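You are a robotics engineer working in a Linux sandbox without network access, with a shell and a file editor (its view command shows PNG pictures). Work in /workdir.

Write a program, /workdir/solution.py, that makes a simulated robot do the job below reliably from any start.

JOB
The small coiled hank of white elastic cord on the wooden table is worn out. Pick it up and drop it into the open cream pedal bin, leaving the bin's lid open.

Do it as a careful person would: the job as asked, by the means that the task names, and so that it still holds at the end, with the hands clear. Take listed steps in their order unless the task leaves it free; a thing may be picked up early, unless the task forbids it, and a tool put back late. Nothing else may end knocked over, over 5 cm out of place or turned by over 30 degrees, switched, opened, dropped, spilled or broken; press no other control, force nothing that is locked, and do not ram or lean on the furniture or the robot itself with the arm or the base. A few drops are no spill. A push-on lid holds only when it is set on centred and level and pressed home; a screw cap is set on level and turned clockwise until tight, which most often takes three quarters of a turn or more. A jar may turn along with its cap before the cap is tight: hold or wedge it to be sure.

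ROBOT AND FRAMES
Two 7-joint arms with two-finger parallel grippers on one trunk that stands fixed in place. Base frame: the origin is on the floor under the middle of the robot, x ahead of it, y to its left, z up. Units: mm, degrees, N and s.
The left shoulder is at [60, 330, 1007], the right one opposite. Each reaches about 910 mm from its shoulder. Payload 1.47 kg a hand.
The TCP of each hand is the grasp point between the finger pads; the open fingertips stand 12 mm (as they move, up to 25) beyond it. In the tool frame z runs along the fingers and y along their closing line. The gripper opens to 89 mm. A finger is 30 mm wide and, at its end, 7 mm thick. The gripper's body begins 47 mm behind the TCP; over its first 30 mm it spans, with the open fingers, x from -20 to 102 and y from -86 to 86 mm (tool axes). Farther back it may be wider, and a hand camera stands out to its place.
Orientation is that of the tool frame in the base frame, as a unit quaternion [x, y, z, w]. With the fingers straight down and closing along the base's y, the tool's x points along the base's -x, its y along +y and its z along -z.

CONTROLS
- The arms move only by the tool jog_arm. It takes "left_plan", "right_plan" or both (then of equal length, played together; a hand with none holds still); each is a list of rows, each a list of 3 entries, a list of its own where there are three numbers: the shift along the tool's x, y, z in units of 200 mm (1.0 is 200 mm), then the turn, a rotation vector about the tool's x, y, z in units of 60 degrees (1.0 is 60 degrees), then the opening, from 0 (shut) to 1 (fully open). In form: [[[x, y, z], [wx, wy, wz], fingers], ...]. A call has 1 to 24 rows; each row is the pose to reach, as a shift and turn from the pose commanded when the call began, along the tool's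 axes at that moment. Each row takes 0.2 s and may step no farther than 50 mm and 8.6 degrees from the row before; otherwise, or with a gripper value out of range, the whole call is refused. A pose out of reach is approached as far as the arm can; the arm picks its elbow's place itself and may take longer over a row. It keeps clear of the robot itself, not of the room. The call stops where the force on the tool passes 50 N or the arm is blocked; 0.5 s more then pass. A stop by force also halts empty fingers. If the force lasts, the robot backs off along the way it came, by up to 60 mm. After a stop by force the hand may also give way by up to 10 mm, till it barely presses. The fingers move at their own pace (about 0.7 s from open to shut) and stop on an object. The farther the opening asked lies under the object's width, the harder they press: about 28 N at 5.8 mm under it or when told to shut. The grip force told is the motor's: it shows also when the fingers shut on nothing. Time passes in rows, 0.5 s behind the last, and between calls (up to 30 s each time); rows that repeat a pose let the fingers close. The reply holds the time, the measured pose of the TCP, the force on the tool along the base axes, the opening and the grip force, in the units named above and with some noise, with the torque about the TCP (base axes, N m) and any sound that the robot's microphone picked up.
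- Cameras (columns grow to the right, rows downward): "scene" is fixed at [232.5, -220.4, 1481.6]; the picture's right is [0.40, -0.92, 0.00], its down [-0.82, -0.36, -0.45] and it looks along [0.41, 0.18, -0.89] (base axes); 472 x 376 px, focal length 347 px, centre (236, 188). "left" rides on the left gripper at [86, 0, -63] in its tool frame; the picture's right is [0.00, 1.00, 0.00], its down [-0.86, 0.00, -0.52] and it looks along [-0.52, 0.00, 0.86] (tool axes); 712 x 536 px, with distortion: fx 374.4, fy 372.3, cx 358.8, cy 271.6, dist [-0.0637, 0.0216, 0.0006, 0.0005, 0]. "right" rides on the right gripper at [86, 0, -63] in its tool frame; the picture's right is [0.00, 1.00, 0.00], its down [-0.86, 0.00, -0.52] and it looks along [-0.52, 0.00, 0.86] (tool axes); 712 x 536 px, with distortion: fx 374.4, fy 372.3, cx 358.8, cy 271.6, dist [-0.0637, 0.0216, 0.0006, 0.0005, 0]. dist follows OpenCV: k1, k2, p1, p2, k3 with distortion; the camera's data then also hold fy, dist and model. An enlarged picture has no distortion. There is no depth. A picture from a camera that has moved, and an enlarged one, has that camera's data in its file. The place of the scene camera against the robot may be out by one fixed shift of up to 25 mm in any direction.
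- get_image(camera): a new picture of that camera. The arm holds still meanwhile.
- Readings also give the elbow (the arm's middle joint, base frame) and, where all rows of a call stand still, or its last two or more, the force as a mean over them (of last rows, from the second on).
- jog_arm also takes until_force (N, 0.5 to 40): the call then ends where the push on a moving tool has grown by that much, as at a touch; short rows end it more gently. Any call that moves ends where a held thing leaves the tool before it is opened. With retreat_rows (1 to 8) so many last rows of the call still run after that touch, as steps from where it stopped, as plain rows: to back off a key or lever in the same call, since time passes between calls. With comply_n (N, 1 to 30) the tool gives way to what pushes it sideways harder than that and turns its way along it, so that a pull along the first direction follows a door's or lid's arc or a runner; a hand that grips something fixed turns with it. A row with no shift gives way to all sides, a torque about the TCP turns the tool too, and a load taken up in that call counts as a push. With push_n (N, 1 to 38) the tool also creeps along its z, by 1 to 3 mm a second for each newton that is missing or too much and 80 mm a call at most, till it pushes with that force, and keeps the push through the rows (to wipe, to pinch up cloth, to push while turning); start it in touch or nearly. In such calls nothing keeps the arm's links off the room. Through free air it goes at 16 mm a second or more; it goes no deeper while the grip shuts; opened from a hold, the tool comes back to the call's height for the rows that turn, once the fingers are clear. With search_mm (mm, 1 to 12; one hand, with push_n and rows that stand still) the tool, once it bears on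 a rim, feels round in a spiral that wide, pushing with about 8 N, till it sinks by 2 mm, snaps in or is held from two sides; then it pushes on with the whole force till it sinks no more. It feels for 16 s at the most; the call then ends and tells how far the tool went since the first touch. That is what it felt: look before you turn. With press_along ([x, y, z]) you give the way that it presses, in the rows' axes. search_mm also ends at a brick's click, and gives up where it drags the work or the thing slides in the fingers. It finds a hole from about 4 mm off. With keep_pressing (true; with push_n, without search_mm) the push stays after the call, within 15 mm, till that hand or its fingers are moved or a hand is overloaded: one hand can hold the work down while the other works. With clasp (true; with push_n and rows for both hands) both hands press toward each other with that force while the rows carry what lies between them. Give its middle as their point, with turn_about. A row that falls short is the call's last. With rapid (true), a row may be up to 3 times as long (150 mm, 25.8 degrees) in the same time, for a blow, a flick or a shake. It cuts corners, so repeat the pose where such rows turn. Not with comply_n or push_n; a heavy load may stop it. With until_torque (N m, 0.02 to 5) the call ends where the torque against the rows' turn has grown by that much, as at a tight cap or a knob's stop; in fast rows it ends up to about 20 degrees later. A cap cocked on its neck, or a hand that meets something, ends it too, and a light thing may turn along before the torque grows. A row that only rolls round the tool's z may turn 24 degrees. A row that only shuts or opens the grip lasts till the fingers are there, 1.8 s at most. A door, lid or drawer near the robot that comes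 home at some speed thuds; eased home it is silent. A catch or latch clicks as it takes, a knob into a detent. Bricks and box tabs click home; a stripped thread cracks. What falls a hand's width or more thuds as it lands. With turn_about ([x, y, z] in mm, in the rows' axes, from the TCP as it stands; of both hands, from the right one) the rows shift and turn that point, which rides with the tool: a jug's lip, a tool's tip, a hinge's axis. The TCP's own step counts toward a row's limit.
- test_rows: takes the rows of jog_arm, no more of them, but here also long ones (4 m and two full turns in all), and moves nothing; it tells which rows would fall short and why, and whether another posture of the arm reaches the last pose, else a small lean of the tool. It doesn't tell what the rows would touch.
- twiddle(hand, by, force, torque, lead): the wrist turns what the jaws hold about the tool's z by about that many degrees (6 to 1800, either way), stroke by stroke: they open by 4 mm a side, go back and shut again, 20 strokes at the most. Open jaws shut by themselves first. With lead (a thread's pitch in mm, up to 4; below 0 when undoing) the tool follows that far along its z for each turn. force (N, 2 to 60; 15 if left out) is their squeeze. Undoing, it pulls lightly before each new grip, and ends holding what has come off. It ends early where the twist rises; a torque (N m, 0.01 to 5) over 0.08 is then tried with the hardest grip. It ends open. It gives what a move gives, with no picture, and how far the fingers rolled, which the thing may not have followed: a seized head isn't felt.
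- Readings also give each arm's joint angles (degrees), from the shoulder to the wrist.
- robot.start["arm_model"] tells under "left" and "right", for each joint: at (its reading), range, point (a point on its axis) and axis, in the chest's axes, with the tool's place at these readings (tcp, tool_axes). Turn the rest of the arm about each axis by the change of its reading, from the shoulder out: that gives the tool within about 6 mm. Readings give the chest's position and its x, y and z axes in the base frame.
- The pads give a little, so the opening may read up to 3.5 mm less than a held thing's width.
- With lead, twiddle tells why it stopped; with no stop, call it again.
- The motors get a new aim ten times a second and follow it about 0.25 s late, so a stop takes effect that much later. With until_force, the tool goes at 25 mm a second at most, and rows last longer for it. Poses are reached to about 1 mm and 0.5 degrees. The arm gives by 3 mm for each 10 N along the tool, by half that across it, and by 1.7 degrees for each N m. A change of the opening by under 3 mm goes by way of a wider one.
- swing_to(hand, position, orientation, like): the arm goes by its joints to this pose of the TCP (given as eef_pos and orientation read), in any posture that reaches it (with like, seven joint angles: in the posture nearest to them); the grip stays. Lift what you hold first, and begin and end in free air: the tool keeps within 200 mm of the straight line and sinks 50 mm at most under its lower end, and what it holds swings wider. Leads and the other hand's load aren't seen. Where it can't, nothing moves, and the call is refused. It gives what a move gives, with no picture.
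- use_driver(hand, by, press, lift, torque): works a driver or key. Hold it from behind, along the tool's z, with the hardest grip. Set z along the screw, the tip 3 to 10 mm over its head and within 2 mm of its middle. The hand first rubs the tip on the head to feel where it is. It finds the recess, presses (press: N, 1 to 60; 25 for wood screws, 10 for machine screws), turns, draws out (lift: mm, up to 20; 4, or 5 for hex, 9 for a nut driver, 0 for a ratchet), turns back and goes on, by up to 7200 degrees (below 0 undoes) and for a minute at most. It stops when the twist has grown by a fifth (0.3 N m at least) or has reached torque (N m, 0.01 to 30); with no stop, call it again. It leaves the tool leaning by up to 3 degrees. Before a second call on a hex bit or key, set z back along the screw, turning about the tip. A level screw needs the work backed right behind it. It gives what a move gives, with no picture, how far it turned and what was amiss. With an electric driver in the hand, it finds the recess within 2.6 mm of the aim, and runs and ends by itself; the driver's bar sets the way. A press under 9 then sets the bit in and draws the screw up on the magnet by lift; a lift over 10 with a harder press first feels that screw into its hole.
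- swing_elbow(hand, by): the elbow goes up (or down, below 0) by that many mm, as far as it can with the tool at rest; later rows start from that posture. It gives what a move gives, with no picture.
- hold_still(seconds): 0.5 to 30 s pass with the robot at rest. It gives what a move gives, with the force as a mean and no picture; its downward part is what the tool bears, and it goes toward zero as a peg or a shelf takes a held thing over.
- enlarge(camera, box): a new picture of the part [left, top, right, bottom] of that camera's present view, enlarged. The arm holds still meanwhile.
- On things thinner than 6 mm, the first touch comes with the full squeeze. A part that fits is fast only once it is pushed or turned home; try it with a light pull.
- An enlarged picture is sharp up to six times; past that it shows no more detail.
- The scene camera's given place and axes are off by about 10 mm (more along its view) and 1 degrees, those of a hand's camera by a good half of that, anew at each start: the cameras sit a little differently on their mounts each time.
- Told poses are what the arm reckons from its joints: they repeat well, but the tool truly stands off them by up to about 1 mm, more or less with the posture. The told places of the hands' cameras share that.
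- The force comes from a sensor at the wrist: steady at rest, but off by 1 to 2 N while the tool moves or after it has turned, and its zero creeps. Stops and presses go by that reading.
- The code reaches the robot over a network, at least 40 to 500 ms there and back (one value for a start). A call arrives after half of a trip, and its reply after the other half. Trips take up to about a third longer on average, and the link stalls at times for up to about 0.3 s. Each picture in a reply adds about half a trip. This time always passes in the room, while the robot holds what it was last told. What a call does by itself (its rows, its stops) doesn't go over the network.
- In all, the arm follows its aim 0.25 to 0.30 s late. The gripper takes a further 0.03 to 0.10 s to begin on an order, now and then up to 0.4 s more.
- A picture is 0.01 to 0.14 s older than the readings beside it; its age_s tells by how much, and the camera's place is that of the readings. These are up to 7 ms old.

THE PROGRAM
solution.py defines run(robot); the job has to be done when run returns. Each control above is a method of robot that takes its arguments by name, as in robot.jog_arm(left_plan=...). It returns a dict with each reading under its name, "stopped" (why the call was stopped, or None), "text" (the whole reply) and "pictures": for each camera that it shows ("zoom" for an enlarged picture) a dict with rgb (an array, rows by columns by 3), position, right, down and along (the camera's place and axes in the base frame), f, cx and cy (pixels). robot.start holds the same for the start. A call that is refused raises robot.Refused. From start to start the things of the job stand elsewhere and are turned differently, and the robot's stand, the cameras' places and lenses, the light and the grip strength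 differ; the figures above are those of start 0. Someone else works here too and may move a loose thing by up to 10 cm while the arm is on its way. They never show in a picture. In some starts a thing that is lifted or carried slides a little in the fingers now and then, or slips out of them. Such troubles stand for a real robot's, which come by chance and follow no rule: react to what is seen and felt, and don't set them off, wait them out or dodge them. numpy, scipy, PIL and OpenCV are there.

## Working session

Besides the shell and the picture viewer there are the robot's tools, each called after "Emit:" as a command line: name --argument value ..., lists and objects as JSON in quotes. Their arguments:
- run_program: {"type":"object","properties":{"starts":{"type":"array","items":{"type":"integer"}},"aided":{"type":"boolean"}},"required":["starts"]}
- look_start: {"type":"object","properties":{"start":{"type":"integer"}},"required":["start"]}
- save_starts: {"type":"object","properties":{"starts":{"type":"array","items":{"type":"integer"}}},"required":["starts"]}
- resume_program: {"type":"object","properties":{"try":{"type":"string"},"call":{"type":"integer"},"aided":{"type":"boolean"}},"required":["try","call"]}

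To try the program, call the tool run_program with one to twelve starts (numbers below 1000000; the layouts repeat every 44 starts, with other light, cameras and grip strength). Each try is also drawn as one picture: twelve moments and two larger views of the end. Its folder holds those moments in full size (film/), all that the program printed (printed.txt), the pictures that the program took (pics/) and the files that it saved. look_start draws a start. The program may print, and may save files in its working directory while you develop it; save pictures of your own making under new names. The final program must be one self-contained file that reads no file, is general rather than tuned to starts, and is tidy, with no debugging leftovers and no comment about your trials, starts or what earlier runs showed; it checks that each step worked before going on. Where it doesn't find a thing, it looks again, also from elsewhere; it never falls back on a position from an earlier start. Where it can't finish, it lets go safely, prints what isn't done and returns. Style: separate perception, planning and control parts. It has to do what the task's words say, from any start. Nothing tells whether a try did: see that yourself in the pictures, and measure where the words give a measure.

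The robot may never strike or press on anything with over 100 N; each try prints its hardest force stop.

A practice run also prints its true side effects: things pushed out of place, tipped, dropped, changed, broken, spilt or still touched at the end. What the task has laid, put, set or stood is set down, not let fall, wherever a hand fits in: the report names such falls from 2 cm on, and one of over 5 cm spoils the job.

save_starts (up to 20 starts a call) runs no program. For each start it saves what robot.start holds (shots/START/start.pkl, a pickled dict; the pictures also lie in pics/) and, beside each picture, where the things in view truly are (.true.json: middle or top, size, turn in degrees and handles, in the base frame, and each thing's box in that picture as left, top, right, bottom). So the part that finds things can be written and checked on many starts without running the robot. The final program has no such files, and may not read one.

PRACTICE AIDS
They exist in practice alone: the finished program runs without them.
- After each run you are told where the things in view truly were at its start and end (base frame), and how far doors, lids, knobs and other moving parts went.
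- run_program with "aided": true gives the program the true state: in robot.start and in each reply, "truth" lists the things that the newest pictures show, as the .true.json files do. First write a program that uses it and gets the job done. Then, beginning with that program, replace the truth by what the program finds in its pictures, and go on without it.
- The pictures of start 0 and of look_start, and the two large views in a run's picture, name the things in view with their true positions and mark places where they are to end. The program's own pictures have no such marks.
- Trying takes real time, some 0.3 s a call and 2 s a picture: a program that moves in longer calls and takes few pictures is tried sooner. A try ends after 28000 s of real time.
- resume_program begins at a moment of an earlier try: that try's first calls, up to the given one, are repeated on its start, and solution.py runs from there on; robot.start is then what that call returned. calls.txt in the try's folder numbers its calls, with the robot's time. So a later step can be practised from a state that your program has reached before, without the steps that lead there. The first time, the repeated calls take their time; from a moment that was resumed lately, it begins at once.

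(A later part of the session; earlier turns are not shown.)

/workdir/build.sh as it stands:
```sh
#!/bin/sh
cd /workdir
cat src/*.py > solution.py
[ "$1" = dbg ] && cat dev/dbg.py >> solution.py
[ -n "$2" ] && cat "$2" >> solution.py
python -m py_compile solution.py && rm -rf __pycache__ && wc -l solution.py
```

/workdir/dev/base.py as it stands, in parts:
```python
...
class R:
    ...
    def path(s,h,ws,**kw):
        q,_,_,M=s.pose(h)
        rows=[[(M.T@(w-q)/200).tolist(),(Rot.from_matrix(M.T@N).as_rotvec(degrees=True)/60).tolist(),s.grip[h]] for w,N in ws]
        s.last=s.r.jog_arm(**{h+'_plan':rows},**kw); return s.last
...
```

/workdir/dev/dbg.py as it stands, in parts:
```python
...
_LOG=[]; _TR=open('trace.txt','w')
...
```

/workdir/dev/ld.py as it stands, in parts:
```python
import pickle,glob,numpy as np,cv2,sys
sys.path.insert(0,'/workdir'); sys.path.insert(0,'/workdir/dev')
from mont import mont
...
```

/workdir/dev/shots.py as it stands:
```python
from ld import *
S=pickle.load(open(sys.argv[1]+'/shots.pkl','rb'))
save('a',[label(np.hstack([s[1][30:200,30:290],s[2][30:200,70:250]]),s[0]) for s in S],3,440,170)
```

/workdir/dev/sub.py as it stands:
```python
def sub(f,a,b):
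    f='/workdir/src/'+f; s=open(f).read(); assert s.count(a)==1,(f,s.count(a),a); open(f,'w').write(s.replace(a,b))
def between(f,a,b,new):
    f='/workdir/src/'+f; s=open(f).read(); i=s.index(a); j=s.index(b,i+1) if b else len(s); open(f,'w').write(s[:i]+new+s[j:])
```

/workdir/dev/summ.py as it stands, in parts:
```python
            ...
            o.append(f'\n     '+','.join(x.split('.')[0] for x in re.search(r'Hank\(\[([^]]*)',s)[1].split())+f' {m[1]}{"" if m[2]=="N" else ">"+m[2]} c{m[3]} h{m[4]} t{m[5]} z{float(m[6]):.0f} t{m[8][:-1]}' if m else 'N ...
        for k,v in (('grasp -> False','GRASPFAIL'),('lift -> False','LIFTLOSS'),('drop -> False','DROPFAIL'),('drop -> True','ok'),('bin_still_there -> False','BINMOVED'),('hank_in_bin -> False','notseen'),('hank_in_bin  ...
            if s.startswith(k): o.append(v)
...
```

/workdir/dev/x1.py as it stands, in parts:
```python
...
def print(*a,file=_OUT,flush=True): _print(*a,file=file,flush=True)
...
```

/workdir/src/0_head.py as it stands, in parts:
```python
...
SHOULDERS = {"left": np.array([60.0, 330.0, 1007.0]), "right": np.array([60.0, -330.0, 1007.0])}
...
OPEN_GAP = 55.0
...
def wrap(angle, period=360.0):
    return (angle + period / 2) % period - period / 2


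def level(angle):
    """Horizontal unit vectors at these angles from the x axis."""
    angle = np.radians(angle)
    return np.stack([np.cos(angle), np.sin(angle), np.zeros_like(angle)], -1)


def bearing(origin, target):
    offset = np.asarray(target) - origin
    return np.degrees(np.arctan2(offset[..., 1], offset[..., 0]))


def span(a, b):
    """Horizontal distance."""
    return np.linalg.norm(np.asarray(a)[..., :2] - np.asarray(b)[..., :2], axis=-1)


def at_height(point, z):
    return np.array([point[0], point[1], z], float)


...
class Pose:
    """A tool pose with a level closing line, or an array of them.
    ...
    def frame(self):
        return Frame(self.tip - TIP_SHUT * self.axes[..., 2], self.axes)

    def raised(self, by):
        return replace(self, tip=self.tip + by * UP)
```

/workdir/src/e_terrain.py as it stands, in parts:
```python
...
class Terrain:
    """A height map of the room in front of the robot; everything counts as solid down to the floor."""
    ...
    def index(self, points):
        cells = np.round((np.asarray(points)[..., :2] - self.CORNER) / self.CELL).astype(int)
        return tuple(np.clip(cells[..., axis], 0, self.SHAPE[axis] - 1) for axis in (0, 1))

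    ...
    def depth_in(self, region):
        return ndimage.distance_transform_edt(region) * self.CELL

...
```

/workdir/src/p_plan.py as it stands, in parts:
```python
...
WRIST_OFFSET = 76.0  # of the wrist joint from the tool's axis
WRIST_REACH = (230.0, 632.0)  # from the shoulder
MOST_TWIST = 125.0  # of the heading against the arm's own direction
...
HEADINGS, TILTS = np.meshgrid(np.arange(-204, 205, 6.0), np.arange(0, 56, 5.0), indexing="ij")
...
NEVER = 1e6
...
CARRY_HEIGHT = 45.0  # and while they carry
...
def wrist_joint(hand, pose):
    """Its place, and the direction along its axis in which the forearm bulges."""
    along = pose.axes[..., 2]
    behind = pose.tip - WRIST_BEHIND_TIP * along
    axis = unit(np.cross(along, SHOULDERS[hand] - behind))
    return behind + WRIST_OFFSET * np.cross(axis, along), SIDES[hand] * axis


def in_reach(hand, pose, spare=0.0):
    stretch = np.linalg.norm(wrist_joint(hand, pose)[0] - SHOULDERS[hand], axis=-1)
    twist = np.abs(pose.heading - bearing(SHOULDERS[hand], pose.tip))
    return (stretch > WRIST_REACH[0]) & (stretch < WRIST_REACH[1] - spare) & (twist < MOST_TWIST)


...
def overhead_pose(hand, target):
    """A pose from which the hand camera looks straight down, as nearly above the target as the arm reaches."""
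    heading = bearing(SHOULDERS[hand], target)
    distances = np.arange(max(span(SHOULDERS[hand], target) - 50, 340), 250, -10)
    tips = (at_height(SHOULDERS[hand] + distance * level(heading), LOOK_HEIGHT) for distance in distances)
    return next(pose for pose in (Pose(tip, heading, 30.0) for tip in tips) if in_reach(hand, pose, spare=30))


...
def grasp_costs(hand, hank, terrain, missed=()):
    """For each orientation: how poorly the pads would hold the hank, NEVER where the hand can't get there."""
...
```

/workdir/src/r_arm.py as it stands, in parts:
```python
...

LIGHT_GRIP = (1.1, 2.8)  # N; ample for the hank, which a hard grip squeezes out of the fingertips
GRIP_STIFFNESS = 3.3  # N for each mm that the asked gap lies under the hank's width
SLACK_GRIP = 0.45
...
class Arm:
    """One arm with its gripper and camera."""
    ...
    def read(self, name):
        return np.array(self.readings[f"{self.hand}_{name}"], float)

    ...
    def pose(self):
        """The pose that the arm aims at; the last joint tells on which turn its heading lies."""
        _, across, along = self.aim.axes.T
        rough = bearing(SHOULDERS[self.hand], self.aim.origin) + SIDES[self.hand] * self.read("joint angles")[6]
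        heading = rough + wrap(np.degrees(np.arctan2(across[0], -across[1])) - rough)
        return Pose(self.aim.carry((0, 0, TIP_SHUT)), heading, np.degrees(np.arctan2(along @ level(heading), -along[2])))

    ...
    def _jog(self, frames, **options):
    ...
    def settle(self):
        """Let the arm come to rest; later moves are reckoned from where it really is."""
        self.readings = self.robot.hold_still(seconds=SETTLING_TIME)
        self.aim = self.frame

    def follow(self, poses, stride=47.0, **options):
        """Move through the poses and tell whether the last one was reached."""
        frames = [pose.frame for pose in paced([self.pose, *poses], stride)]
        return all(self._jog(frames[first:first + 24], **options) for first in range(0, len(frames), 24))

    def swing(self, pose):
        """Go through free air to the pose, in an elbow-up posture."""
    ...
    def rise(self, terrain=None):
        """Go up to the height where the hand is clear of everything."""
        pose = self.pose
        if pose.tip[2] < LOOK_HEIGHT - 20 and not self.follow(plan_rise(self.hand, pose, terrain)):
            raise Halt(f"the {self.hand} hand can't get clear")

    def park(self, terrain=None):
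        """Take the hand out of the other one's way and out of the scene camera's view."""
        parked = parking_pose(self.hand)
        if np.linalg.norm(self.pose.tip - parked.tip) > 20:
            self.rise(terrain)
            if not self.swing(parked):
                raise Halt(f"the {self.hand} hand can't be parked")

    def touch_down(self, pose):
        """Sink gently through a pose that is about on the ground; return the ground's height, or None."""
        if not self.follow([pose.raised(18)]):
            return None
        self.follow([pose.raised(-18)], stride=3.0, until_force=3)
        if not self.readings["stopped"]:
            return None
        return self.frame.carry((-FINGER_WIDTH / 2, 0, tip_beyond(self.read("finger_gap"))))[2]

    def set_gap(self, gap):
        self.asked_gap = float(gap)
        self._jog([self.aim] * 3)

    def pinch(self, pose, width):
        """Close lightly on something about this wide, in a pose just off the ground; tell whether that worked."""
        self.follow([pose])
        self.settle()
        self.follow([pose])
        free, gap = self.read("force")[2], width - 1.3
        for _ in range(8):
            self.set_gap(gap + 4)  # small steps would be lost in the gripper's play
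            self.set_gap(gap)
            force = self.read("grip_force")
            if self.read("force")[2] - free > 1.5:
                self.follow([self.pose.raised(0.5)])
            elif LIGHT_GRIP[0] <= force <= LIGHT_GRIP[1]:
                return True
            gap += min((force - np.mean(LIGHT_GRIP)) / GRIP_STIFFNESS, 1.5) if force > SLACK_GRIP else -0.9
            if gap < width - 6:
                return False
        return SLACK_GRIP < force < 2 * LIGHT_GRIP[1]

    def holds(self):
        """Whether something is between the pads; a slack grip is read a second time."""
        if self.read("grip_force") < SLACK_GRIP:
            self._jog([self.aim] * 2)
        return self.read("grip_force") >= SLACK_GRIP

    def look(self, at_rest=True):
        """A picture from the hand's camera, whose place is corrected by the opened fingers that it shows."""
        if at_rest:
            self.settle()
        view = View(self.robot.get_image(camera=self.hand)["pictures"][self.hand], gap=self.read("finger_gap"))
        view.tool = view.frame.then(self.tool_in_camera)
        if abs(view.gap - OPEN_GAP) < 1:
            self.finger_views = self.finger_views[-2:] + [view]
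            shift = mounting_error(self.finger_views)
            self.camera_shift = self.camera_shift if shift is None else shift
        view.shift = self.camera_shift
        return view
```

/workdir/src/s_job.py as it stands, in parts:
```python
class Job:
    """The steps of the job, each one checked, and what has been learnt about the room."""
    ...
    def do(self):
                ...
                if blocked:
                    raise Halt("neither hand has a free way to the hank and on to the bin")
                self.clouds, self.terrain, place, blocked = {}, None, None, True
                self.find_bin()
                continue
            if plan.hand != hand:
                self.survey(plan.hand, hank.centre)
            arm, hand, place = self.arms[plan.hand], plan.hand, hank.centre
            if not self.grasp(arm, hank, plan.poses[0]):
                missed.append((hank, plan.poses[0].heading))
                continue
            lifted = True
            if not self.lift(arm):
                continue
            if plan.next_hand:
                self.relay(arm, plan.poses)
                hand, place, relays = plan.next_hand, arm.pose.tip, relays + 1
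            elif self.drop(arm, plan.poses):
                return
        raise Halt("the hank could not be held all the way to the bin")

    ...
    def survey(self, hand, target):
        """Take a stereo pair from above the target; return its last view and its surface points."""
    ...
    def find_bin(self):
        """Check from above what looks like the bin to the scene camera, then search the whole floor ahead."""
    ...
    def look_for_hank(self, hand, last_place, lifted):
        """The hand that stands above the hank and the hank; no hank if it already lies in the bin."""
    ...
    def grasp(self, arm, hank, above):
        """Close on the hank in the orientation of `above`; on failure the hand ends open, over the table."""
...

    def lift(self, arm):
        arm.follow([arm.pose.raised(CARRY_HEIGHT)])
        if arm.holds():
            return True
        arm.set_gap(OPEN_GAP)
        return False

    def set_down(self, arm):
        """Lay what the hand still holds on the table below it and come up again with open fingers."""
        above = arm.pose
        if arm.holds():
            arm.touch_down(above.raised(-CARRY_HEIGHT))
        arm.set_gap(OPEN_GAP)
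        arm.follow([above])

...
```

View /workdir/runs/035_start17/film.png

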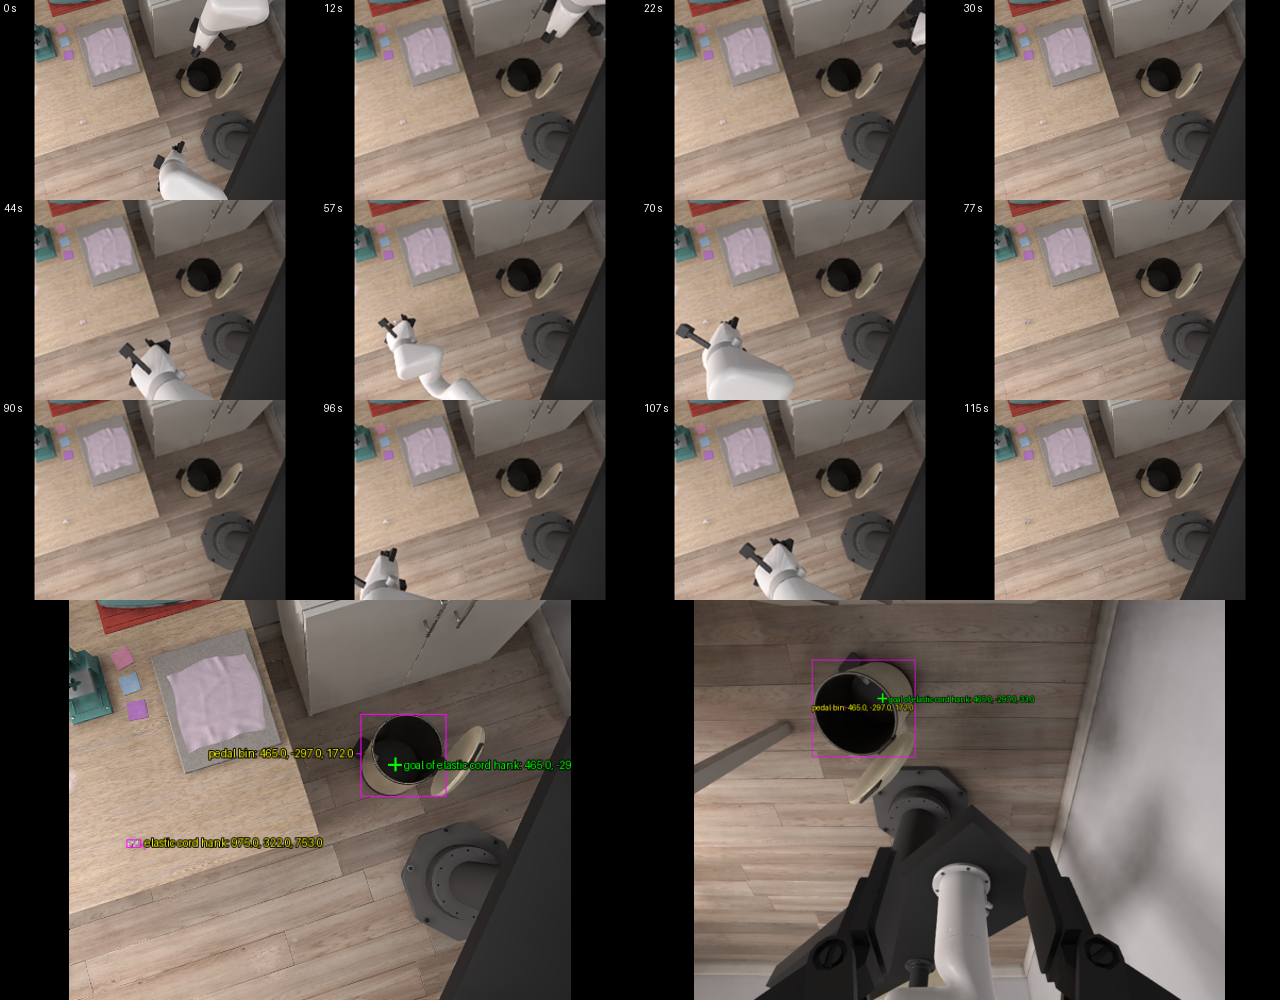

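```bash
cd /workdir && cat > dev/x3.py <<'E'

def _exp(robot):
    job=Job(robot)
    for arm in job.arms.values():
        arm.set_gap(OPEN_GAP); arm.rise()
    job.park()
    out=open('res.txt','w'); arm=job.arms['left']; S=SHOULDERS['left']
    arm.swing(Pose(at_height(S+600*level(-10),1075),-10,30))
    arm.follow([Pose(at_height(S+800*level(-10),900),-10,58),Pose(at_height(S+850*level(-10),830),-10,58)])
    for d in list(range(870,930,6))+[850]:
        p=Pose(at_height(S+d*level(-10),830),-10,58)
        ok=arm.follow([p]); t=arm.readings['text']; arm.settle()
        print(d,ok,'stretch',np.linalg.norm(wrist_joint('left',p)[0]-S).round(0),'err',arm.frame.origin-p.frame.origin,'tilt',arm.pose.tilt.round(1),arm.read('joint angles'),[l[:150] for l in t.split('\n') if not l.startswith(('left_','right_','chest','time_s'))],file=out,flush=True)
_run=_exp
E
./build.sh dbg dev/x3.py
```

```text
1157 solution.py
```

Emit:
run_program --starts '[16]'

```text
start 16: the program ran to its end; ended at 48 s after 30 calls; force stops 0; side effects: none; picture: runs/036_start16/film.png
truly, at the start (base frame, mm): elastic cord hank middle [909.0, 168.0, 753.0], turned -164.0 degrees; pedal bin middle [606.0, -255.0, 172.0], turned -69.0 degrees
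truly, at the end (base frame, mm): elastic cord hank middle [909.0, 168.0, 753.0], turned -164.0 degrees; pedal bin middle [606.0, -255.0, 172.0], turned -69.0 degrees; stiff felt square middle [1124.0, -28.0, 751.0], turned -141.0 degrees; cotton square middle [961.0, -135.0, 763.0], its own corners [[959.0, 11.0, 764.0], [822.0, -125.0, 763.0], [958.0, -267.0, 763.0], [1097.0, -131.0, 763.0]], 100% lying open; wool pressing mat middle [967.0, -136.0, 756.0], turned -135.0 degrees; stiff felt square middle [1172.0, -76.0, 751.0], turned -132.0 degrees
```

```bash
cd /workdir && cat runs/036_*/res.txt
```

```text
870 True stretch 607.0 err [-0.4  0.1  0.1] tilt 58.0 [ 9.9 66.4  0.1 64.7 -0.6 -9.1  0.6] ["left joints allow a turn about the tool's z of: [230.0, -230.0]"]
876 True stretch 613.0 err [ 0.2 -0.3  0.4] tilt 58.1 [ 9.9 68.   0.  61.5 -0.6 -7.6  0.6] ["left joints allow a turn about the tool's z of: [230.0, -230.0]"]
882 True stretch 619.0 err [-0.4  0.6 -0.6] tilt 57.9 [10.2 69.7 -0.5 58.4 -0.5 -5.9  0.6] ["left joints allow a turn about the tool's z of: [230.0, -230.0]"]
888 True stretch 625.0 err [ 0.2 -0.4  0.5] tilt 58.1 [ 9.9 71.7  0.1 54.4 -0.5 -4.2  0.6] ["left joints allow a turn about the tool's z of: [220.0, -220.0]"]
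894 True stretch 631.0 err [-0.2  0.4 -0.5] tilt 58.1 [ 9.8 73.8  0.2 50.6 -0.6 -2.4  0.4] ["left joints allow a turn about the tool's z of: [220.0, -220.0]"]
900 True stretch 637.0 err [ 0.6 -0.4  0.3] tilt 57.8 [ 9.7 76.7  0.7 44.7 -0.8  0.9  0. ] ["left joints allow a turn about the tool's z of: [210.0, -210.0]"]
906 True stretch 642.0 err [ 0.1 -0.  -0.2] tilt 57.9 [10.1 79.8 -0.4 39.  -0.5  3.4  1. ] ["left joints allow a turn about the tool's z of: [200.0, -200.0]"]
912 True stretch 648.0 err [-0.8  0.  -0.2] tilt 57.8 [ 9.8 84.8  0.8 29.6 -0.7  7.8 -0.2] ["left joints allow a turn about the tool's z of: [190.0, -190.0]"]
918 True stretch 654.0 err [-5.6  1.  -0.3] tilt 57.8 [ 9.8 86.8  0.9 25.9 -0.7  9.5 -0.3] ['left hand out of reach, approached as far as the arm can: row 1 (row 1: the arm is stretched; short by 6.0 mm and 0.0 degrees)', "left joints allow a turn about the tool's z of: [180.0, -180.0]"]
924 False stretch 660.0 err [-11.5   2.   -0.3] tilt 57.8 [ 9.8 86.8  0.9 25.9 -0.7  9.5 -0.3] ['left hand out of reach, approached as far as the arm can: row 1 (row 1: the arm is stretched; short by 12.0 mm and 0.0 degrees)', "left joints allow a turn about the tool's z of: [180.0, -180.0]"]
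850 True stretch 587.0 err [-0.1 -0.1 -0.1] tilt 58.2 [  9.8  61.9   0.1  73.6  -0.8 -13.7   0.5] ["left joints allow a turn about the tool's z of: [260.0, -260.0]"]
```

```bash
cd /workdir && cat > /tmp/ed2.py <<'E'
import sys; sys.path.insert(0,'/workdir/dev')
from sub import *
sub('p_plan.py','WRIST_REACH = (230.0, 632.0)','WRIST_REACH = (230.0, 646.0)')
sub('p_plan.py','in_reach(hand, pose, spare=30))','in_reach(hand, pose, spare=44))')
sub('r_arm.py','''LIGHT_GRIP = (1.1, 2.8)  # N; ample for the hank, which a hard grip squeezes out of the fingertips
''','''LIGHT_GRIP = (1.6, 3.2)  # N; ample for the hank, which a hard grip squeezes out of the fingertips
SEATING_GRIP = 3.6  # enough to turn it on the table until it lies squarely between the pads
''')
between('r_arm.py','    def pinch(','    def holds(','''    def pinch(self, pose, width):
        """In a pose just off the ground, seat something about this wide between the pads, then ease the grip."""
        self.follow([pose])
        self.settle()
        self.follow([pose])
        free, gap, seated = self.read("force")[2], width - 1.5, False
        for _ in range(14):
            self.set_gap(gap + 4)  # small steps would be lost in the gripper's play
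            self.set_gap(gap)
            force = self.read("grip_force")
            seated = seated or force > SEATING_GRIP
            if self.read("force")[2] - free > 1.5:
                self.follow([self.pose.raised(0.4)])
            elif seated and LIGHT_GRIP[0] <= force <= LIGHT_GRIP[1]:
                return True
            wanted = np.mean(LIGHT_GRIP) if seated else SEATING_GRIP + 1
            gap += np.clip((force - wanted) / GRIP_STIFFNESS, -1.2, 1.5)
            if gap < min(width, 25) - 5:
                break
        return False

''')
between('r_arm.py','    def holds(','    def look(','''    def holds(self, least_force=SLACK_GRIP):
        """Whether something is between the pads; a weak grip is read a second time."""
        if self.read("grip_force") < least_force:
            self._jog([self.aim] * 2)
        return self.read("grip_force") >= least_force

''')
between('s_job.py','    def lift(','    def set_down(','''    def lift(self, arm):
        """Lift the hank off the table; if the grip on it slackens, lay it down again."""
        if arm.follow([arm.pose.raised(CARRY_HEIGHT)]) and arm.holds(least_force=0.6 * LIGHT_GRIP[0]):
            return True
        self.set_down(arm)
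        return False

''')
sub('s_job.py','''            if not self.grasp(arm, hank, plan.poses[0]):
                missed.append((hank, plan.poses[0].heading))
                continue
            lifted = True
            if not self.lift(arm):
                continue
''','''            if not (self.grasp(arm, hank, plan.poses[0]) and self.lift(arm)):
                missed.append((hank, plan.poses[0].heading))
                continue
            lifted = True
''')
E
python /tmp/ed2.py
cat > dev/x1.py <<'E'


# ---- experiment: hold statistics
def _exp(robot):
    global LIGHT_GRIP
    job=Job(robot); _LOG.clear()
    for arm in job.arms.values(): arm.set_gap(OPEN_GAP); arm.rise()
    job.find_bin(); place=None; hand=None; home=None; shots=[]; S=SHOULDERS['left']
    try:
      for cyc,(tilt,off) in enumerate(CASES):
        hand,hank=job.look_for_hank(hand,place,False); _LOG.clear()
        T=job.terrain=Terrain(job.clouds.values(),job.bin,job.table_height)
        if home is None:
            d=T.depth_in(T.bare)*(span(T.cells,S)<640); home=T.cells.reshape(-1,3)[d.argmax()]; print('home',home,d.max())
        c=grasp_costs('left',hank,T)
        if hand!='left': job.survey('left',hank.centre); hand='left'
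        offs=wrap(hank.side*(HEADINGS+90-hank.yaw)-62,180)
        c=np.where(c<NEVER,np.abs(offs-off)+np.abs(TILTS-tilt)+np.abs(HEADINGS-bearing(S,hank.centre))/100,NEVER)
        k=np.unravel_index(c.argmin(),c.shape); arm=job.arms['left']; place=hank.centre
        above=Pose(at_height(hank.centre,hank.ground+45),HEADINGS[k],TILTS[k]); st={}
        op=Arm.pinch
        def pinch(a,p,w):
            n=robot.n; v0=a.finger_views[-1].rgb; r=op(a,p,w); st.update(w=round(w,1),gap=float(a.read('finger_gap')),gf=float(a.read('grip_force')),calls=robot.n-n,ok=bool(r))
            shots.append([cyc,v0,a.look(False).rgb]); return r
        Arm.pinch=pinch; ok=job.grasp(arm,hank,above) and job.lift(arm); Arm.pinch=op
        head=f"C{cyc} side {hank.side} tilt {above.tilt:.0f} off {offs[k]:.0f} w{st.get('w')} {st.get('gap')}/{st.get('gf')} n{st.get('calls')}"
        if not ok: print(head,'PICKFAIL' if not st.get('ok') else 'LIFTLOSS'); continue
        t0=arm.readings['time_s']; H=Pose(at_height(home,above.tip[2]),float(bearing(S,home)),above.tilt); out=[]
        ok=arm.follow([H]) and arm.holds()
        for rep in range(3):
            if not ok: break
            out.append(f"{arm.read('finger_gap')}/{arm.read('grip_force')}")
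            ok=arm.follow([Pose(H.tip+[0,60*np.sin(j*np.pi/4),30-30*np.cos(j*np.pi/4)],H.heading+14*np.sin(j*np.pi/8),max(0,H.tilt-15*np.sin(j*np.pi/16))) for j in range(1,17)]) and arm.holds()
        print(head,'OK' if ok else 'LOST',round(arm.readings['time_s']-t0,1),' '.join(out))
        job.set_down(arm); place=arm.pose.tip
    except Halt as e: print('halt',e)
    pickle.dump([[s[0]]+[im[250:480,200:520] for im in s[1:]] for s in shots],open('shots.pkl','wb'))
_run=_exp
_print=print; _OUT=open('res.txt','w')
def print(*a,file=_OUT,flush=True): _print(*a,file=file,flush=True)
CASES=[(0,0),(25,0),(25,-15),(25,15),(40,0),(0,-30),(25,-30),(0,30),(25,30),(15,0),(40,-15),(40,15),(0,-15),(0,15)]
E
./build.sh dbg dev/x1.py
```

```text
1185 solution.py
```

Emit:
run_program --starts '[20,11,23,67]'

```text
start 20: the program ran to its end; ended at 856 s after 503 calls; force stops 0; side effects: none; picture: runs/037_start20/film.png
truly, at the start (base frame, mm): elastic cord hank middle [735.0, 221.0, 753.0], turned -144.0 degrees; pedal bin middle [501.0, -143.0, 172.0], turned 117.0 degrees; sponge middle [875.0, -479.0, 816.0]
truly, at the end (base frame, mm): elastic cord hank middle [652.0, 100.0, 753.0], turned 171.0 degrees; pedal bin middle [501.0, -143.0, 172.0], turned 117.0 degrees; cotton square middle [961.0, -64.0, 763.0], its own corners [[959.0, 81.0, 764.0], [822.0, -54.0, 763.0], [958.0, -196.0, 763.0], [1097.0, -60.0, 763.0]], 100% lying open; wool pressing mat middle [967.0, -65.0, 756.0], turned -135.0 degrees

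start 11: the program ran to its end; ended at 880 s after 513 calls; force stops 0; side effects: none; picture: runs/037_start11/film.png
truly, at the start (base frame, mm): elastic cord hank middle [600.0, 325.0, 753.0], turned 13.0 degrees; pedal bin middle [514.0, -362.0, 172.0], turned 134.0 degrees
truly, at the end (base frame, mm): elastic cord hank middle [688.0, 429.0, 753.0], turned 22.0 degrees; pedal bin middle [514.0, -362.0, 172.0], turned 134.0 degrees; cotton square middle [925.0, 84.0, 763.0], its own corners [[821.0, 185.0, 764.0], [819.0, -8.0, 763.0], [1017.0, -11.0, 763.0], [1018.0, 182.0, 763.0]], 100% lying open; wool pressing mat middle [930.0, 88.0, 756.0], turned -90.0 degrees

start 23: the program ran to its end; ended at 987 s after 513 calls; force stops 0; side effects: none; picture: runs/037_start23/film.png
truly, at the start (base frame, mm): elastic cord hank middle [536.0, 265.0, 753.0], turned -23.0 degrees; pedal bin middle [630.0, -326.0, 172.0], turned -176.0 degrees; cotton square middle [725.0, -16.0, 763.0], its own corners [[621.0, 85.0, 764.0], [619.0, -108.0, 763.0], [816.0, -111.0, 763.0], [818.0, 83.0, 763.0]], 100% lying open; wool pressing mat middle [730.0, -12.0, 756.0], turned -90.0 degrees; die press lever middle [806.0, 280.0, 881.0], turned to -0.0 degrees (shut 0.0, open 36.0); stiff felt square middle [765.0, 175.0, 751.0], turned -96.0 degrees; sponge middle [958.0, -370.0, 816.0]
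truly, at the end (base frame, mm): elastic cord hank middle [568.0, 271.0, 753.0], turned 6.0 degrees; pedal bin middle [630.0, -326.0, 172.0], turned -176.0 degrees; stiff felt square middle [765.0, 175.0, 751.0], turned -96.0 degrees; tailor's chalk middle [661.0, 482.0, 753.0], turned -70.0 degrees; die press lever middle [806.0, 280.0, 881.0], turned to -0.0 degrees (shut 0.0, open 36.0); stiff felt square middle [833.0, 175.0, 751.0], turned -87.0 degrees; wool pressing mat middle [730.0, -12.0, 756.0], turned -90.0 degrees; cotton square middle [725.0, -16.0, 763.0], its own corners [[621.0, 85.0, 764.0], [619.0, -108.0, 763.0], [816.0, -111.0, 763.0], [818.0, 83.0, 763.0]], 100% lying open; stiff felt square middle [901.0, 175.0, 751.0], turned -78.0 degrees; felt offcut middle [785.0, 607.0, 756.0], its own corners [[758.0, 640.0, 756.0], [762.0, 568.0, 755.0], [812.0, 570.0, 757.0], [800.0, 643.0, 757.0]], 100% lying open; felt offcut middle [772.0, 614.0, 758.0], its own corners [[756.0, 646.0, 757.0], [754.0, 584.0, 757.0], [793.0, 582.0, 758.0], [789.0, 642.0, 758.0]], 100% lying open; felt offcut middle [779.0, 628.0, 754.0], its own corners [[740.0, 662.0, 753.0], [738.0, 562.0, 753.0], [812.0, 560.0, 755.0], [811.0, 702.0, 755.0]], 100% lying open; felt offcut middle [827.0, 601.0, 756.0], its own corners [[817.0, 620.0, 757.0], [816.0, 578.0, 756.0], [844.0, 584.0, 756.0], [831.0, 621.0, 756.0]], 100% lying open; felt offcut middle [791.0, 627.0, 753.0], its own corners [[721.0, 711.0, 751.0], [746.0, 536.0, 751.0], [864.0, 552.0, 754.0], [825.0, 723.0, 753.0]], 100% lying open; felt offcut middle [833.0, 631.0, 751.0], its own corners [[763.0, 716.0, 751.0], [801.0, 525.0, 751.0], [910.0, 546.0, 751.0], [863.0, 742.0, 751.0]], 100% lying open
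truly, parts that move: die press lever turns from 0 (shut) to 36 (open) degrees: -0 at the start, -0 to -0 on the way, -0 at the end

start 67: the program ran to its end; ended at 758 s after 512 calls; force stops 0; side effects: none; picture: runs/037_start67/film.png
truly, at the start (base frame, mm): elastic cord hank middle [536.0, 265.0, 753.0], turned -23.0 degrees; pedal bin middle [630.0, -326.0, 172.0], turned -176.0 degrees; die press lever middle [806.0, 280.0, 881.0], turned to -0.0 degrees (shut 0.0, open 36.0); cotton square middle [725.0, -16.0, 763.0], its own corners [[621.0, 85.0, 764.0], [619.0, -108.0, 763.0], [816.0, -111.0, 763.0], [818.0, 83.0, 763.0]], 100% lying open; stiff felt square middle [765.0, 175.0, 751.0], turned -96.0 degrees; wool pressing mat middle [730.0, -12.0, 756.0], turned -90.0 degrees
truly, at the end (base frame, mm): elastic cord hank middle [459.0, 11.0, 753.0], turned -27.0 degrees; pedal bin middle [630.0, -326.0, 172.0], turned -176.0 degrees; cotton square middle [725.0, -16.0, 763.0], its own corners [[621.0, 85.0, 764.0], [619.0, -108.0, 763.0], [816.0, -111.0, 763.0], [818.0, 83.0, 763.0]], 100% lying open; wool pressing mat middle [730.0, -12.0, 756.0], turned -90.0 degrees; stiff felt square middle [765.0, 175.0, 751.0], turned -96.0 degrees; stiff felt square middle [833.0, 175.0, 751.0], turned -87.0 degrees; die press lever middle [806.0, 280.0, 881.0], turned to -0.0 degrees (shut 0.0, open 36.0)
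truly, parts that move: die press lever turns from 0 (shut) to 36 (open) degrees: -0 at the start, -0 to -0 on the way, -0 at the end
```

```bash
cd /workdir && cat runs/037_*/res.txt
```

```text
home [690. 430. 755.] 150.0
C0 side 1 tilt 0 off 2 w25.2 25.2/2.1 n9 OK 15.4 25.2/2.1 25.2/2.4 25.2/2.2
C1 side 1 tilt 25 off -2 w26.2 24.4/2.9 n13 OK 15.0 24.4/3.3 24.4/3.4 24.4/2.4
C2 side 1 tilt 25 off -16 w28.9 26.4/2.7 n13 OK 15.0 26.4/2.7 26.4/2.7 26.4/2.5
C3 side 1 tilt 25 off 14 w24.7 24.4/2.6 n13 OK 14.3 24.4/2.8 24.4/3.0 24.4/2.5
C4 side 1 tilt 40 off 0 w25.3 24.4/3.2 n11 OK 14.2 24.4/2.7 24.4/2.1 24.4/2.8
C5 side 1 tilt 0 off -32 w30.6 30.8/3.2 n9 OK 14.3 30.8/2.9 30.8/3.1 30.8/3.8
C6 side 1 tilt 25 off -30 w30.9 30.0/2.8 n9 OK 14.4 30.0/3.1 30.0/2.4 30.0/3.2
C7 side 1 tilt 0 off 28 w23.8 23.6/2.9 n9 OK 14.8 23.6/3.4 23.6/2.6 23.6/2.8
C8 side 1 tilt 25 off 32 w23.3 21.2/2.0 n13 OK 14.2 21.2/2.3 21.2/3.0 21.2/2.0
C9 side 1 tilt 15 off 2 w25.3 24.4/1.6 n15 OK 14.2 24.4/1.3 24.4/1.8 24.4/1.7
C10 side 1 tilt 40 off -16 w28.9 26.8/2.4 n13 OK 14.2 26.8/3.3 26.8/3.1 26.8/3.3
C11 side 1 tilt 40 off 14 w24.8 24.8/2.5 n9 OK 14.4 24.8/2.6 24.8/2.9 24.8/2.9
C12 side 1 tilt 0 off -16 w28.9 28.4/2.8 n13 OK 14.1 28.4/2.6 28.4/2.5 28.4/2.7
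C13 side 1 tilt 0 off 16 w24.6 24.8/2.9 n7 OK 16.3 24.8/3.4 24.8/3.5 24.8/3.3
home [650.  100.  752.4] 42.426406871192846
C0 side 1 tilt 0 off 0 w25.3 25.7/2.3 n7 OK 15.9 25.7/3.0 25.7/2.4 25.7/3.1
C1 side 1 tilt 25 off 0 w25.8 25.1/2.6 n9 OK 14.6 25.1/2.6 25.1/2.2 25.1/2.6
C2 side 1 tilt 25 off -16 w29.6 25.1/1.8 n21 OK 15.0 25.1/1.6 25.1/1.9 25.1/2.6
C3 side 1 tilt 25 off 16 w24.7 21.1/0.4 n9 PICKFAIL
C4 side 1 tilt 40 off -2 w26.2 25.7/2.0 n13 OK 14.0 25.7/2.4 25.1/2.6 25.1/2.5
C5 side 1 tilt 0 off -32 w30.8 31.4/2.7 n7 OK 14.5 31.4/3.3 31.4/3.1 31.4/3.2
C6 side 1 tilt 25 off -30 w30.8 24.8/2.3 n23 OK 14.1 24.8/2.1 24.8/2.3 24.8/2.6
C7 side 1 tilt 0 off 28 w23.8 23.8/2.6 n9 OK 14.8 23.8/2.8 23.8/2.3 23.8/2.3
C8 side 1 tilt 25 off 32 w23.3 19.1/0.0 n16 PICKFAIL
C9 side 1 tilt 15 off 2 w25.1 24.4/2.9 n11 OK 15.6 24.4/2.9 24.4/3.4 24.4/2.9
C10 side 1 tilt 40 off -16 w29.3 26.7/2.8 n13 OK 15.4 26.7/3.2 26.7/2.4 26.7/2.4
C11 side 1 tilt 40 off 14 w24.8 19.5/0.0 n11 PICKFAIL
C12 side 1 tilt 0 off -14 w27.6 27.7/2.5 n7 OK 13.9 27.7/2.7 27.7/3.1 27.7/2.5
C13 side 1 tilt 0 off 14 w24.6 24.8/1.9 n11 OK 15.0 24.8/2.8 24.8/2.5 24.8/2.5
home [570.  270.  746.8] 152.64337522473747
C0 side 1 tilt 0 off -2 w26.2 26.1/2.4 n9 OK 15.2 26.1/2.7 26.1/1.7 26.1/3.1
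C1 side 1 tilt 25 off 0 w26.2 24.3/2.9 n11 OK 13.6 24.3/2.8 24.3/2.2 24.3/2.0
C2 side 1 tilt 25 off -16 w29.3 26.7/2.0 n13 OK 14.0 26.7/1.4 26.7/2.0 26.4/1.9
C3 side 1 tilt 25 off 14 w24.9 24.3/2.9 n15 OK 14.6 24.3/2.1 24.3/3.0 24.3/2.4
C4 side 1 tilt 40 off 0 w26.2 24.9/2.2 n11 OK 15.2 24.9/2.5 24.3/2.4 24.3/2.2
C5 side 1 tilt 0 off -32 w30.6 31.2/2.4 n9 OK 14.2 31.2/2.7 31.2/2.0 31.2/2.8
C6 side 1 tilt 25 off -30 w30.8 29.7/2.4 n11 OK 13.6 29.7/2.5 29.7/2.1 29.7/2.2
C7 side 1 tilt 0 off 30 w23.8 22.5/1.6 n13 OK 16.6 22.5/2.4 22.5/2.6 22.5/2.3
C8 side 1 tilt 25 off 32 w23.8 21.9/2.7 n11 OK 13.6 21.9/2.6 21.9/2.7 21.9/2.2
C9 side 1 tilt 15 off 2 w25.2 24.3/2.6 n11 OK 15.3 24.3/2.1 24.3/2.6 24.3/2.6
C10 side 1 tilt 40 off -16 w28.9 26.4/2.9 n13 OK 15.0 26.4/2.1 26.4/1.9 26.4/2.3
C11 side 1 tilt 40 off 14 w24.6 24.3/2.3 n9 OK 16.2 24.3/2.0 24.3/1.6 24.3/2.0
C12 side 1 tilt 0 off -16 w28.9 28.8/2.0 n11 OK 15.4 28.8/2.7 28.8/2.8 28.8/2.7
C13 side 1 tilt 0 off 14 w24.6 24.9/2.6 n9 OK 14.4 24.9/2.5 24.9/3.1 24.9/2.7
home [460.   10.  746.2] 120.0
C0 side 1 tilt 0 off -2 w26.2 26.4/2.9 n11 OK 14.2 26.4/3.1 26.4/2.4 26.4/2.5
C1 side 1 tilt 25 off 0 w25.8 21.2/0.0 n11 PICKFAIL
C2 side 1 tilt 25 off -14 w29.9 20.0/0.0 n23 PICKFAIL
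C3 side 1 tilt 25 off 16 w24.9 24.4/3.2 n11 OK 12.5 24.4/3.5 24.4/2.7 24.4/2.8
C4 side 1 tilt 40 off 2 w25.8 24.4/2.8 n11 OK 13.6 24.4/3.3 24.4/3.2 24.4/2.9
C5 side 1 tilt 0 off -32 w31.0 31.2/2.9 n7 OK 13.6 31.2/3.0 31.2/3.0 31.2/3.2
C6 side 1 tilt 25 off -32 w31.0 26.4/2.2 n16 LIFTLOSS
C7 side 1 tilt 0 off 32 w23.3 21.6/2.8 n11 OK 14.6 21.6/2.8 21.6/2.4 21.6/2.3
C8 side 1 tilt 25 off 32 w23.8 23.2/2.9 n14 OK 13.4 23.2/3.8 23.2/3.8 23.2/3.0
C9 side 1 tilt 15 off 2 w25.8 23.6/3.2 n11 LIFTLOSS
C10 side 1 tilt 40 off -12 w28.9 24.8/1.6 n17 LIFTLOSS
C11 side 1 tilt 40 off 18 w24.6 24.0/3.2 n9 OK 13.9 24.0/3.0 24.0/2.7 23.6/3.0
C12 side 1 tilt 0 off -14 w28.9 28.8/2.9 n9 OK 13.0 28.8/3.1 28.8/2.8 28.8/3.0
C13 side 1 tilt 0 off 14 w24.8 24.8/2.9 n9 OK 13.1 24.8/3.6 24.8/3.1 24.8/3.3
```

Emit:
run_program --starts '[21,26,15]'

```text
start 21: the program ran to its end; ended at 827 s after 519 calls; force stops 0; side effects: none; picture: runs/038_start21/film.png
truly, at the start (base frame, mm): elastic cord hank middle [737.0, 348.0, 753.0], turned -48.0 degrees; pedal bin middle [433.0, -171.0, 172.0], turned -109.0 degrees
truly, at the end (base frame, mm): elastic cord hank middle [644.0, 290.0, 752.0], turned 165.0 degrees; pedal bin middle [433.0, -171.0, 172.0], turned -109.0 degrees; stiff felt square middle [965.0, 275.0, 751.0], turned -96.0 degrees; cotton square middle [925.0, 84.0, 763.0], its own corners [[821.0, 185.0, 764.0], [819.0, -8.0, 763.0], [1017.0, -11.0, 763.0], [1018.0, 182.0, 763.0]], 100% lying open; wool pressing mat middle [930.0, 88.0, 756.0], turned -90.0 degrees; tailor's chalk middle [861.0, 582.0, 753.0], turned -70.0 degrees; die press lever middle [1006.0, 380.0, 881.0], turned to -0.0 degrees (shut 0.0, open 36.0); stiff felt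 square middle [1033.0, 275.0, 751.0], turned -87.0 degrees
truly, parts that move: die press lever turns from 0 (shut) to 36 (open) degrees: -0 at the start, -0 to -0 on the way, -0 at the end

start 26: the program ran to its end; ended at 855 s after 502 calls; force stops 0; side effects: none; picture: runs/038_start26/film.png
truly, at the start (base frame, mm): elastic cord hank middle [597.0, 297.0, 753.0], turned -68.0 degrees; pedal bin middle [562.0, -303.0, 172.0], turned -84.0 degrees; sponge middle [1008.0, -220.0, 816.0]; cotton square middle [775.0, 134.0, 763.0], its own corners [[671.0, 235.0, 764.0], [669.0, 42.0, 763.0], [867.0, 39.0, 763.0], [868.0, 232.0, 763.0]], 100% lying open; wool pressing mat middle [780.0, 138.0, 756.0], turned -90.0 degrees
truly, at the end (base frame, mm): elastic cord hank middle [510.0, 169.0, 753.0], turned -7.0 degrees; pedal bin middle [562.0, -303.0, 172.0], turned -84.0 degrees; cotton square middle [775.0, 134.0, 763.0], its own corners [[671.0, 235.0, 764.0], [669.0, 42.0, 763.0], [867.0, 39.0, 763.0], [868.0, 232.0, 763.0]], 100% lying open; wool pressing mat middle [780.0, 138.0, 756.0], turned -90.0 degrees; stiff felt square middle [815.0, 325.0, 751.0], turned -96.0 degrees; stiff felt square middle [883.0, 325.0, 751.0], turned -87.0 degrees; die press lever middle [856.0, 430.0, 881.0], turned to -0.0 degrees (shut 0.0, open 36.0)
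truly, parts that move: die press lever turns from 0 (shut) to 36 (open) degrees: -0 at the start, -0 to -0 on the way, -0 at the end

start 15: the program ran to its end; ended at 831 s after 505 calls; force stops 0; side effects: none; picture: runs/038_start15/film.png
truly, at the start (base frame, mm): elastic cord hank middle [452.0, 266.0, 753.0], turned 1.0 degrees; pedal bin middle [531.0, -401.0, 172.0], turned 128.0 degrees; cotton square middle [675.0, 34.0, 763.0], its own corners [[571.0, 136.0, 764.0], [569.0, -58.0, 763.0], [767.0, -61.0, 763.0], [768.0, 133.0, 763.0]], 100% lying open; wool pressing mat middle [680.0, 38.0, 756.0], turned -90.0 degrees; stiff felt square middle [715.0, 225.0, 751.0], turned -96.0 degrees; die press lever middle [756.0, 330.0, 881.0], turned to -0.0 degrees (shut 0.0, open 36.0); stiff felt square middle [783.0, 225.0, 751.0], turned -87.0 degrees
truly, at the end (base frame, mm): elastic cord hank middle [544.0, 359.0, 752.0], turned 171.0 degrees; pedal bin middle [531.0, -401.0, 172.0], turned 128.0 degrees; stiff felt square middle [715.0, 225.0, 751.0], turned -96.0 degrees; wool pressing mat middle [680.0, 38.0, 756.0], turned -90.0 degrees; cotton square middle [675.0, 34.0, 763.0], its own corners [[571.0, 136.0, 764.0], [569.0, -58.0, 763.0], [767.0, -61.0, 763.0], [768.0, 133.0, 763.0]], 100% lying open
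truly, parts that move: die press lever turns from 0 (shut) to 36 (open) degrees: -0 at the start, -0 to -0 on the way, -0 at the end
```

```bash
cd /workdir; cat runs/038_*/res.txt
```

```text
home [550.  360.  745.3] 140.356688476182
C0 side 1 tilt 0 off 2 w25.2 25.2/3.0 n9 LOST 2.7 
C1 side 1 tilt 25 off 2 w25.2 24.0/2.9 n9 OK 13.2 24.0/2.6 24.0/2.4 24.0/3.0
C2 side 1 tilt 25 off -14 w28.9 24.0/2.8 n23 OK 13.5 24.0/3.0 24.0/2.9 24.0/2.8
C3 side 1 tilt 25 off 14 w24.9 24.5/2.4 n11 LOST 16.0 24.5/2.3 24.5/1.9 24.5/2.1
C4 side 1 tilt 40 off -2 w26.2 24.0/2.6 n13 OK 17.4 24.0/2.7 24.0/2.3 24.0/1.6
C5 side 1 tilt 5 off -34 w31.0 29.5/2.5 n12 LIFTLOSS
C6 side 1 tilt 25 off -32 w31.0 20.4/0.0 n21 PICKFAIL
C7 side 1 tilt 0 off 28 w23.6 22.1/2.6 n11 LOST 3.8 22.1/2.7
C8 side -1 tilt 25 off 32 w23.8 19.9/0.0 n9 PICKFAIL
C9 side -1 tilt 15 off -2 w25.1 24.7/2.8 n13 LOST 7.8 24.7/2.9
C10 side -1 tilt 40 off -16 w29.3 26.9/2.4 n13 OK 14.1 26.9/2.1 26.9/2.3 26.9/2.4
C11 side -1 tilt 40 off 16 w24.6 20.9/0.1 n9 PICKFAIL
C12 side -1 tilt 5 off -16 w29.9 25.2/2.9 n21 OK 14.3 25.2/2.8 25.2/3.5 25.2/3.1
C13 side -1 tilt 20 off 12 w24.9 24.5/2.5 n9 OK 13.3 24.5/2.7 24.5/3.1 24.5/3.2
home [640.  290.  748.2] 92.19544457292886
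C0 side 1 tilt 0 off 0 w25.8 25.1/2.5 n13 OK 16.2 25.1/2.8 25.1/2.2 25.1/2.3
C1 side 1 tilt 25 off 2 w25.3 24.7/3.0 n9 LOST 2.1 
C2 side 1 tilt 25 off -12 w28.1 25.1/2.6 n15 OK 13.7 25.1/1.9 24.7/1.8 24.7/2.3
C3 side 1 tilt 25 off 16 w24.6 24.3/3.1 n21 OK 14.3 24.3/3.1 24.3/2.5 24.3/2.7
C4 side 1 tilt 40 off 2 w25.3 24.7/2.9 n13 LOST 3.1 24.7/3.2
C5 side 1 tilt 0 off -28 w30.6 30.4/3.0 n7 OK 13.7 30.4/3.3 30.4/3.0 30.4/2.2
C6 side 1 tilt 25 off -30 w30.8 29.6/3.0 n11 LIFTLOSS
C7 side -1 tilt 0 off 28 w23.8 23.2/3.2 n9 OK 14.2 23.2/2.8 23.2/2.8 23.2/3.0
C8 side -1 tilt 25 off 28 w24.2 20.1/0.1 n17 PICKFAIL
C9 side -1 tilt 15 off 0 w25.8 25.1/2.1 n15 OK 15.6 25.1/2.1 25.1/2.5 25.1/3.0
C10 side -1 tilt 40 off -14 w29.3 25.5/2.1 n17 OK 14.8 25.5/1.6 25.5/2.5 25.5/2.3
C11 side -1 tilt 40 off 16 w24.7 21.3/0.0 n9 PICKFAIL
C12 side -1 tilt 0 off -12 w29.9 27.4/2.6 n15 OK 14.0 27.4/1.9 27.4/2.3 27.4/2.5
C13 side -1 tilt 0 off 12 w24.8 24.7/3.0 n7 OK 14.1 24.7/3.2 24.7/2.9 24.7/3.4
home [510.  170.  749.2] 101.9803902718557
C0 side 1 tilt 0 off -2 wNone None/None nNone PICKFAIL
C1 side 1 tilt 25 off 2 w26.2 23.6/2.7 n15 OK 14.2 23.6/2.7 23.6/2.7 23.6/2.4
C2 side 1 tilt 25 off -16 w29.9 19.8/0.2 n24 PICKFAIL
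C3 side 1 tilt 25 off 16 w24.6 24.3/2.7 n13 OK 13.4 24.3/2.3 24.3/2.6 23.9/2.2
C4 side 1 tilt 40 off 2 w25.3 24.3/2.8 n9 OK 14.3 24.3/2.7 24.3/2.3 24.3/2.9
C5 side 1 tilt 0 off -32 w30.9 31.2/3.2 n7 OK 13.8 31.2/3.6 31.2/3.3 31.2/3.2
C6 side 1 tilt 25 off -28 w30.4 24.7/2.1 n23 LIFTLOSS
C7 side 1 tilt 0 off 32 w23.0 22.4/2.9 n9 OK 15.9 22.4/2.3 22.4/2.7 22.4/2.4
C8 side 1 tilt 25 off 28 w23.8 23.2/2.0 n11 OK 13.2 23.2/2.0 23.2/1.8 23.2/1.9
C9 side 1 tilt 15 off 0 w25.8 23.6/2.8 n11 OK 13.8 23.2/1.8 23.2/1.7 23.2/2.2
C10 side 1 tilt 40 off -16 w29.6 27.4/2.5 n15 OK 15.6 27.4/2.0 27.4/2.5 27.4/1.6
C11 side 1 tilt 40 off 14 w24.9 24.3/2.7 n11 OK 15.7 24.3/3.0 24.3/2.7 23.9/2.4
C12 side 1 tilt 0 off -16 w29.3 28.9/1.6 n9 OK 13.5 28.5/0.9 28.5/1.5 28.5/1.1
C13 side 1 tilt 0 off 14 w24.6 24.7/2.1 n11 OK 13.5 24.7/1.7 24.7/2.7 24.7/1.6
```

```bash
cd /workdir && python - <<'E'
s=open('dev/x1.py').read()
s=s.replace("        hand,hank=job.look_for_hank(hand,place,False); _LOG.clear()\n","        LIGHT_GRIP=[(0.9,1.9),(2.3,3.4)][cyc%2]\n        hand,hank=job.look_for_hank(hand,place,False); _LOG.clear()\n        if place is not None and span(place,hank.centre)>20: print('   moved',int(span(place,hank.centre)))\n")
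s=s.replace("range(3):","range(12):").replace("""head=f"C{cyc} side {hank.side} tilt {above.tilt:.0f} off {offs[k]:.0f} w{st.get('w')} {st.get('gap')}/{st.get('gf')} n{st.get('calls')}\"""","""head=f"{'LH'[cyc%2]} {st.get('gap')}/{st.get('gf')}\"""")
s=s.replace("round(arm.readings['time_s']-t0,1),' '.join(out))","round(arm.readings['time_s']-t0),*out[-1:])")
s=s[:s.index('CASES=[')]+'CASES=[(0,0)]*16\n'
open('dev/x4.py','w').write(s)
E
./build.sh dbg dev/x4.py
```

```text
1187 solution.py
```

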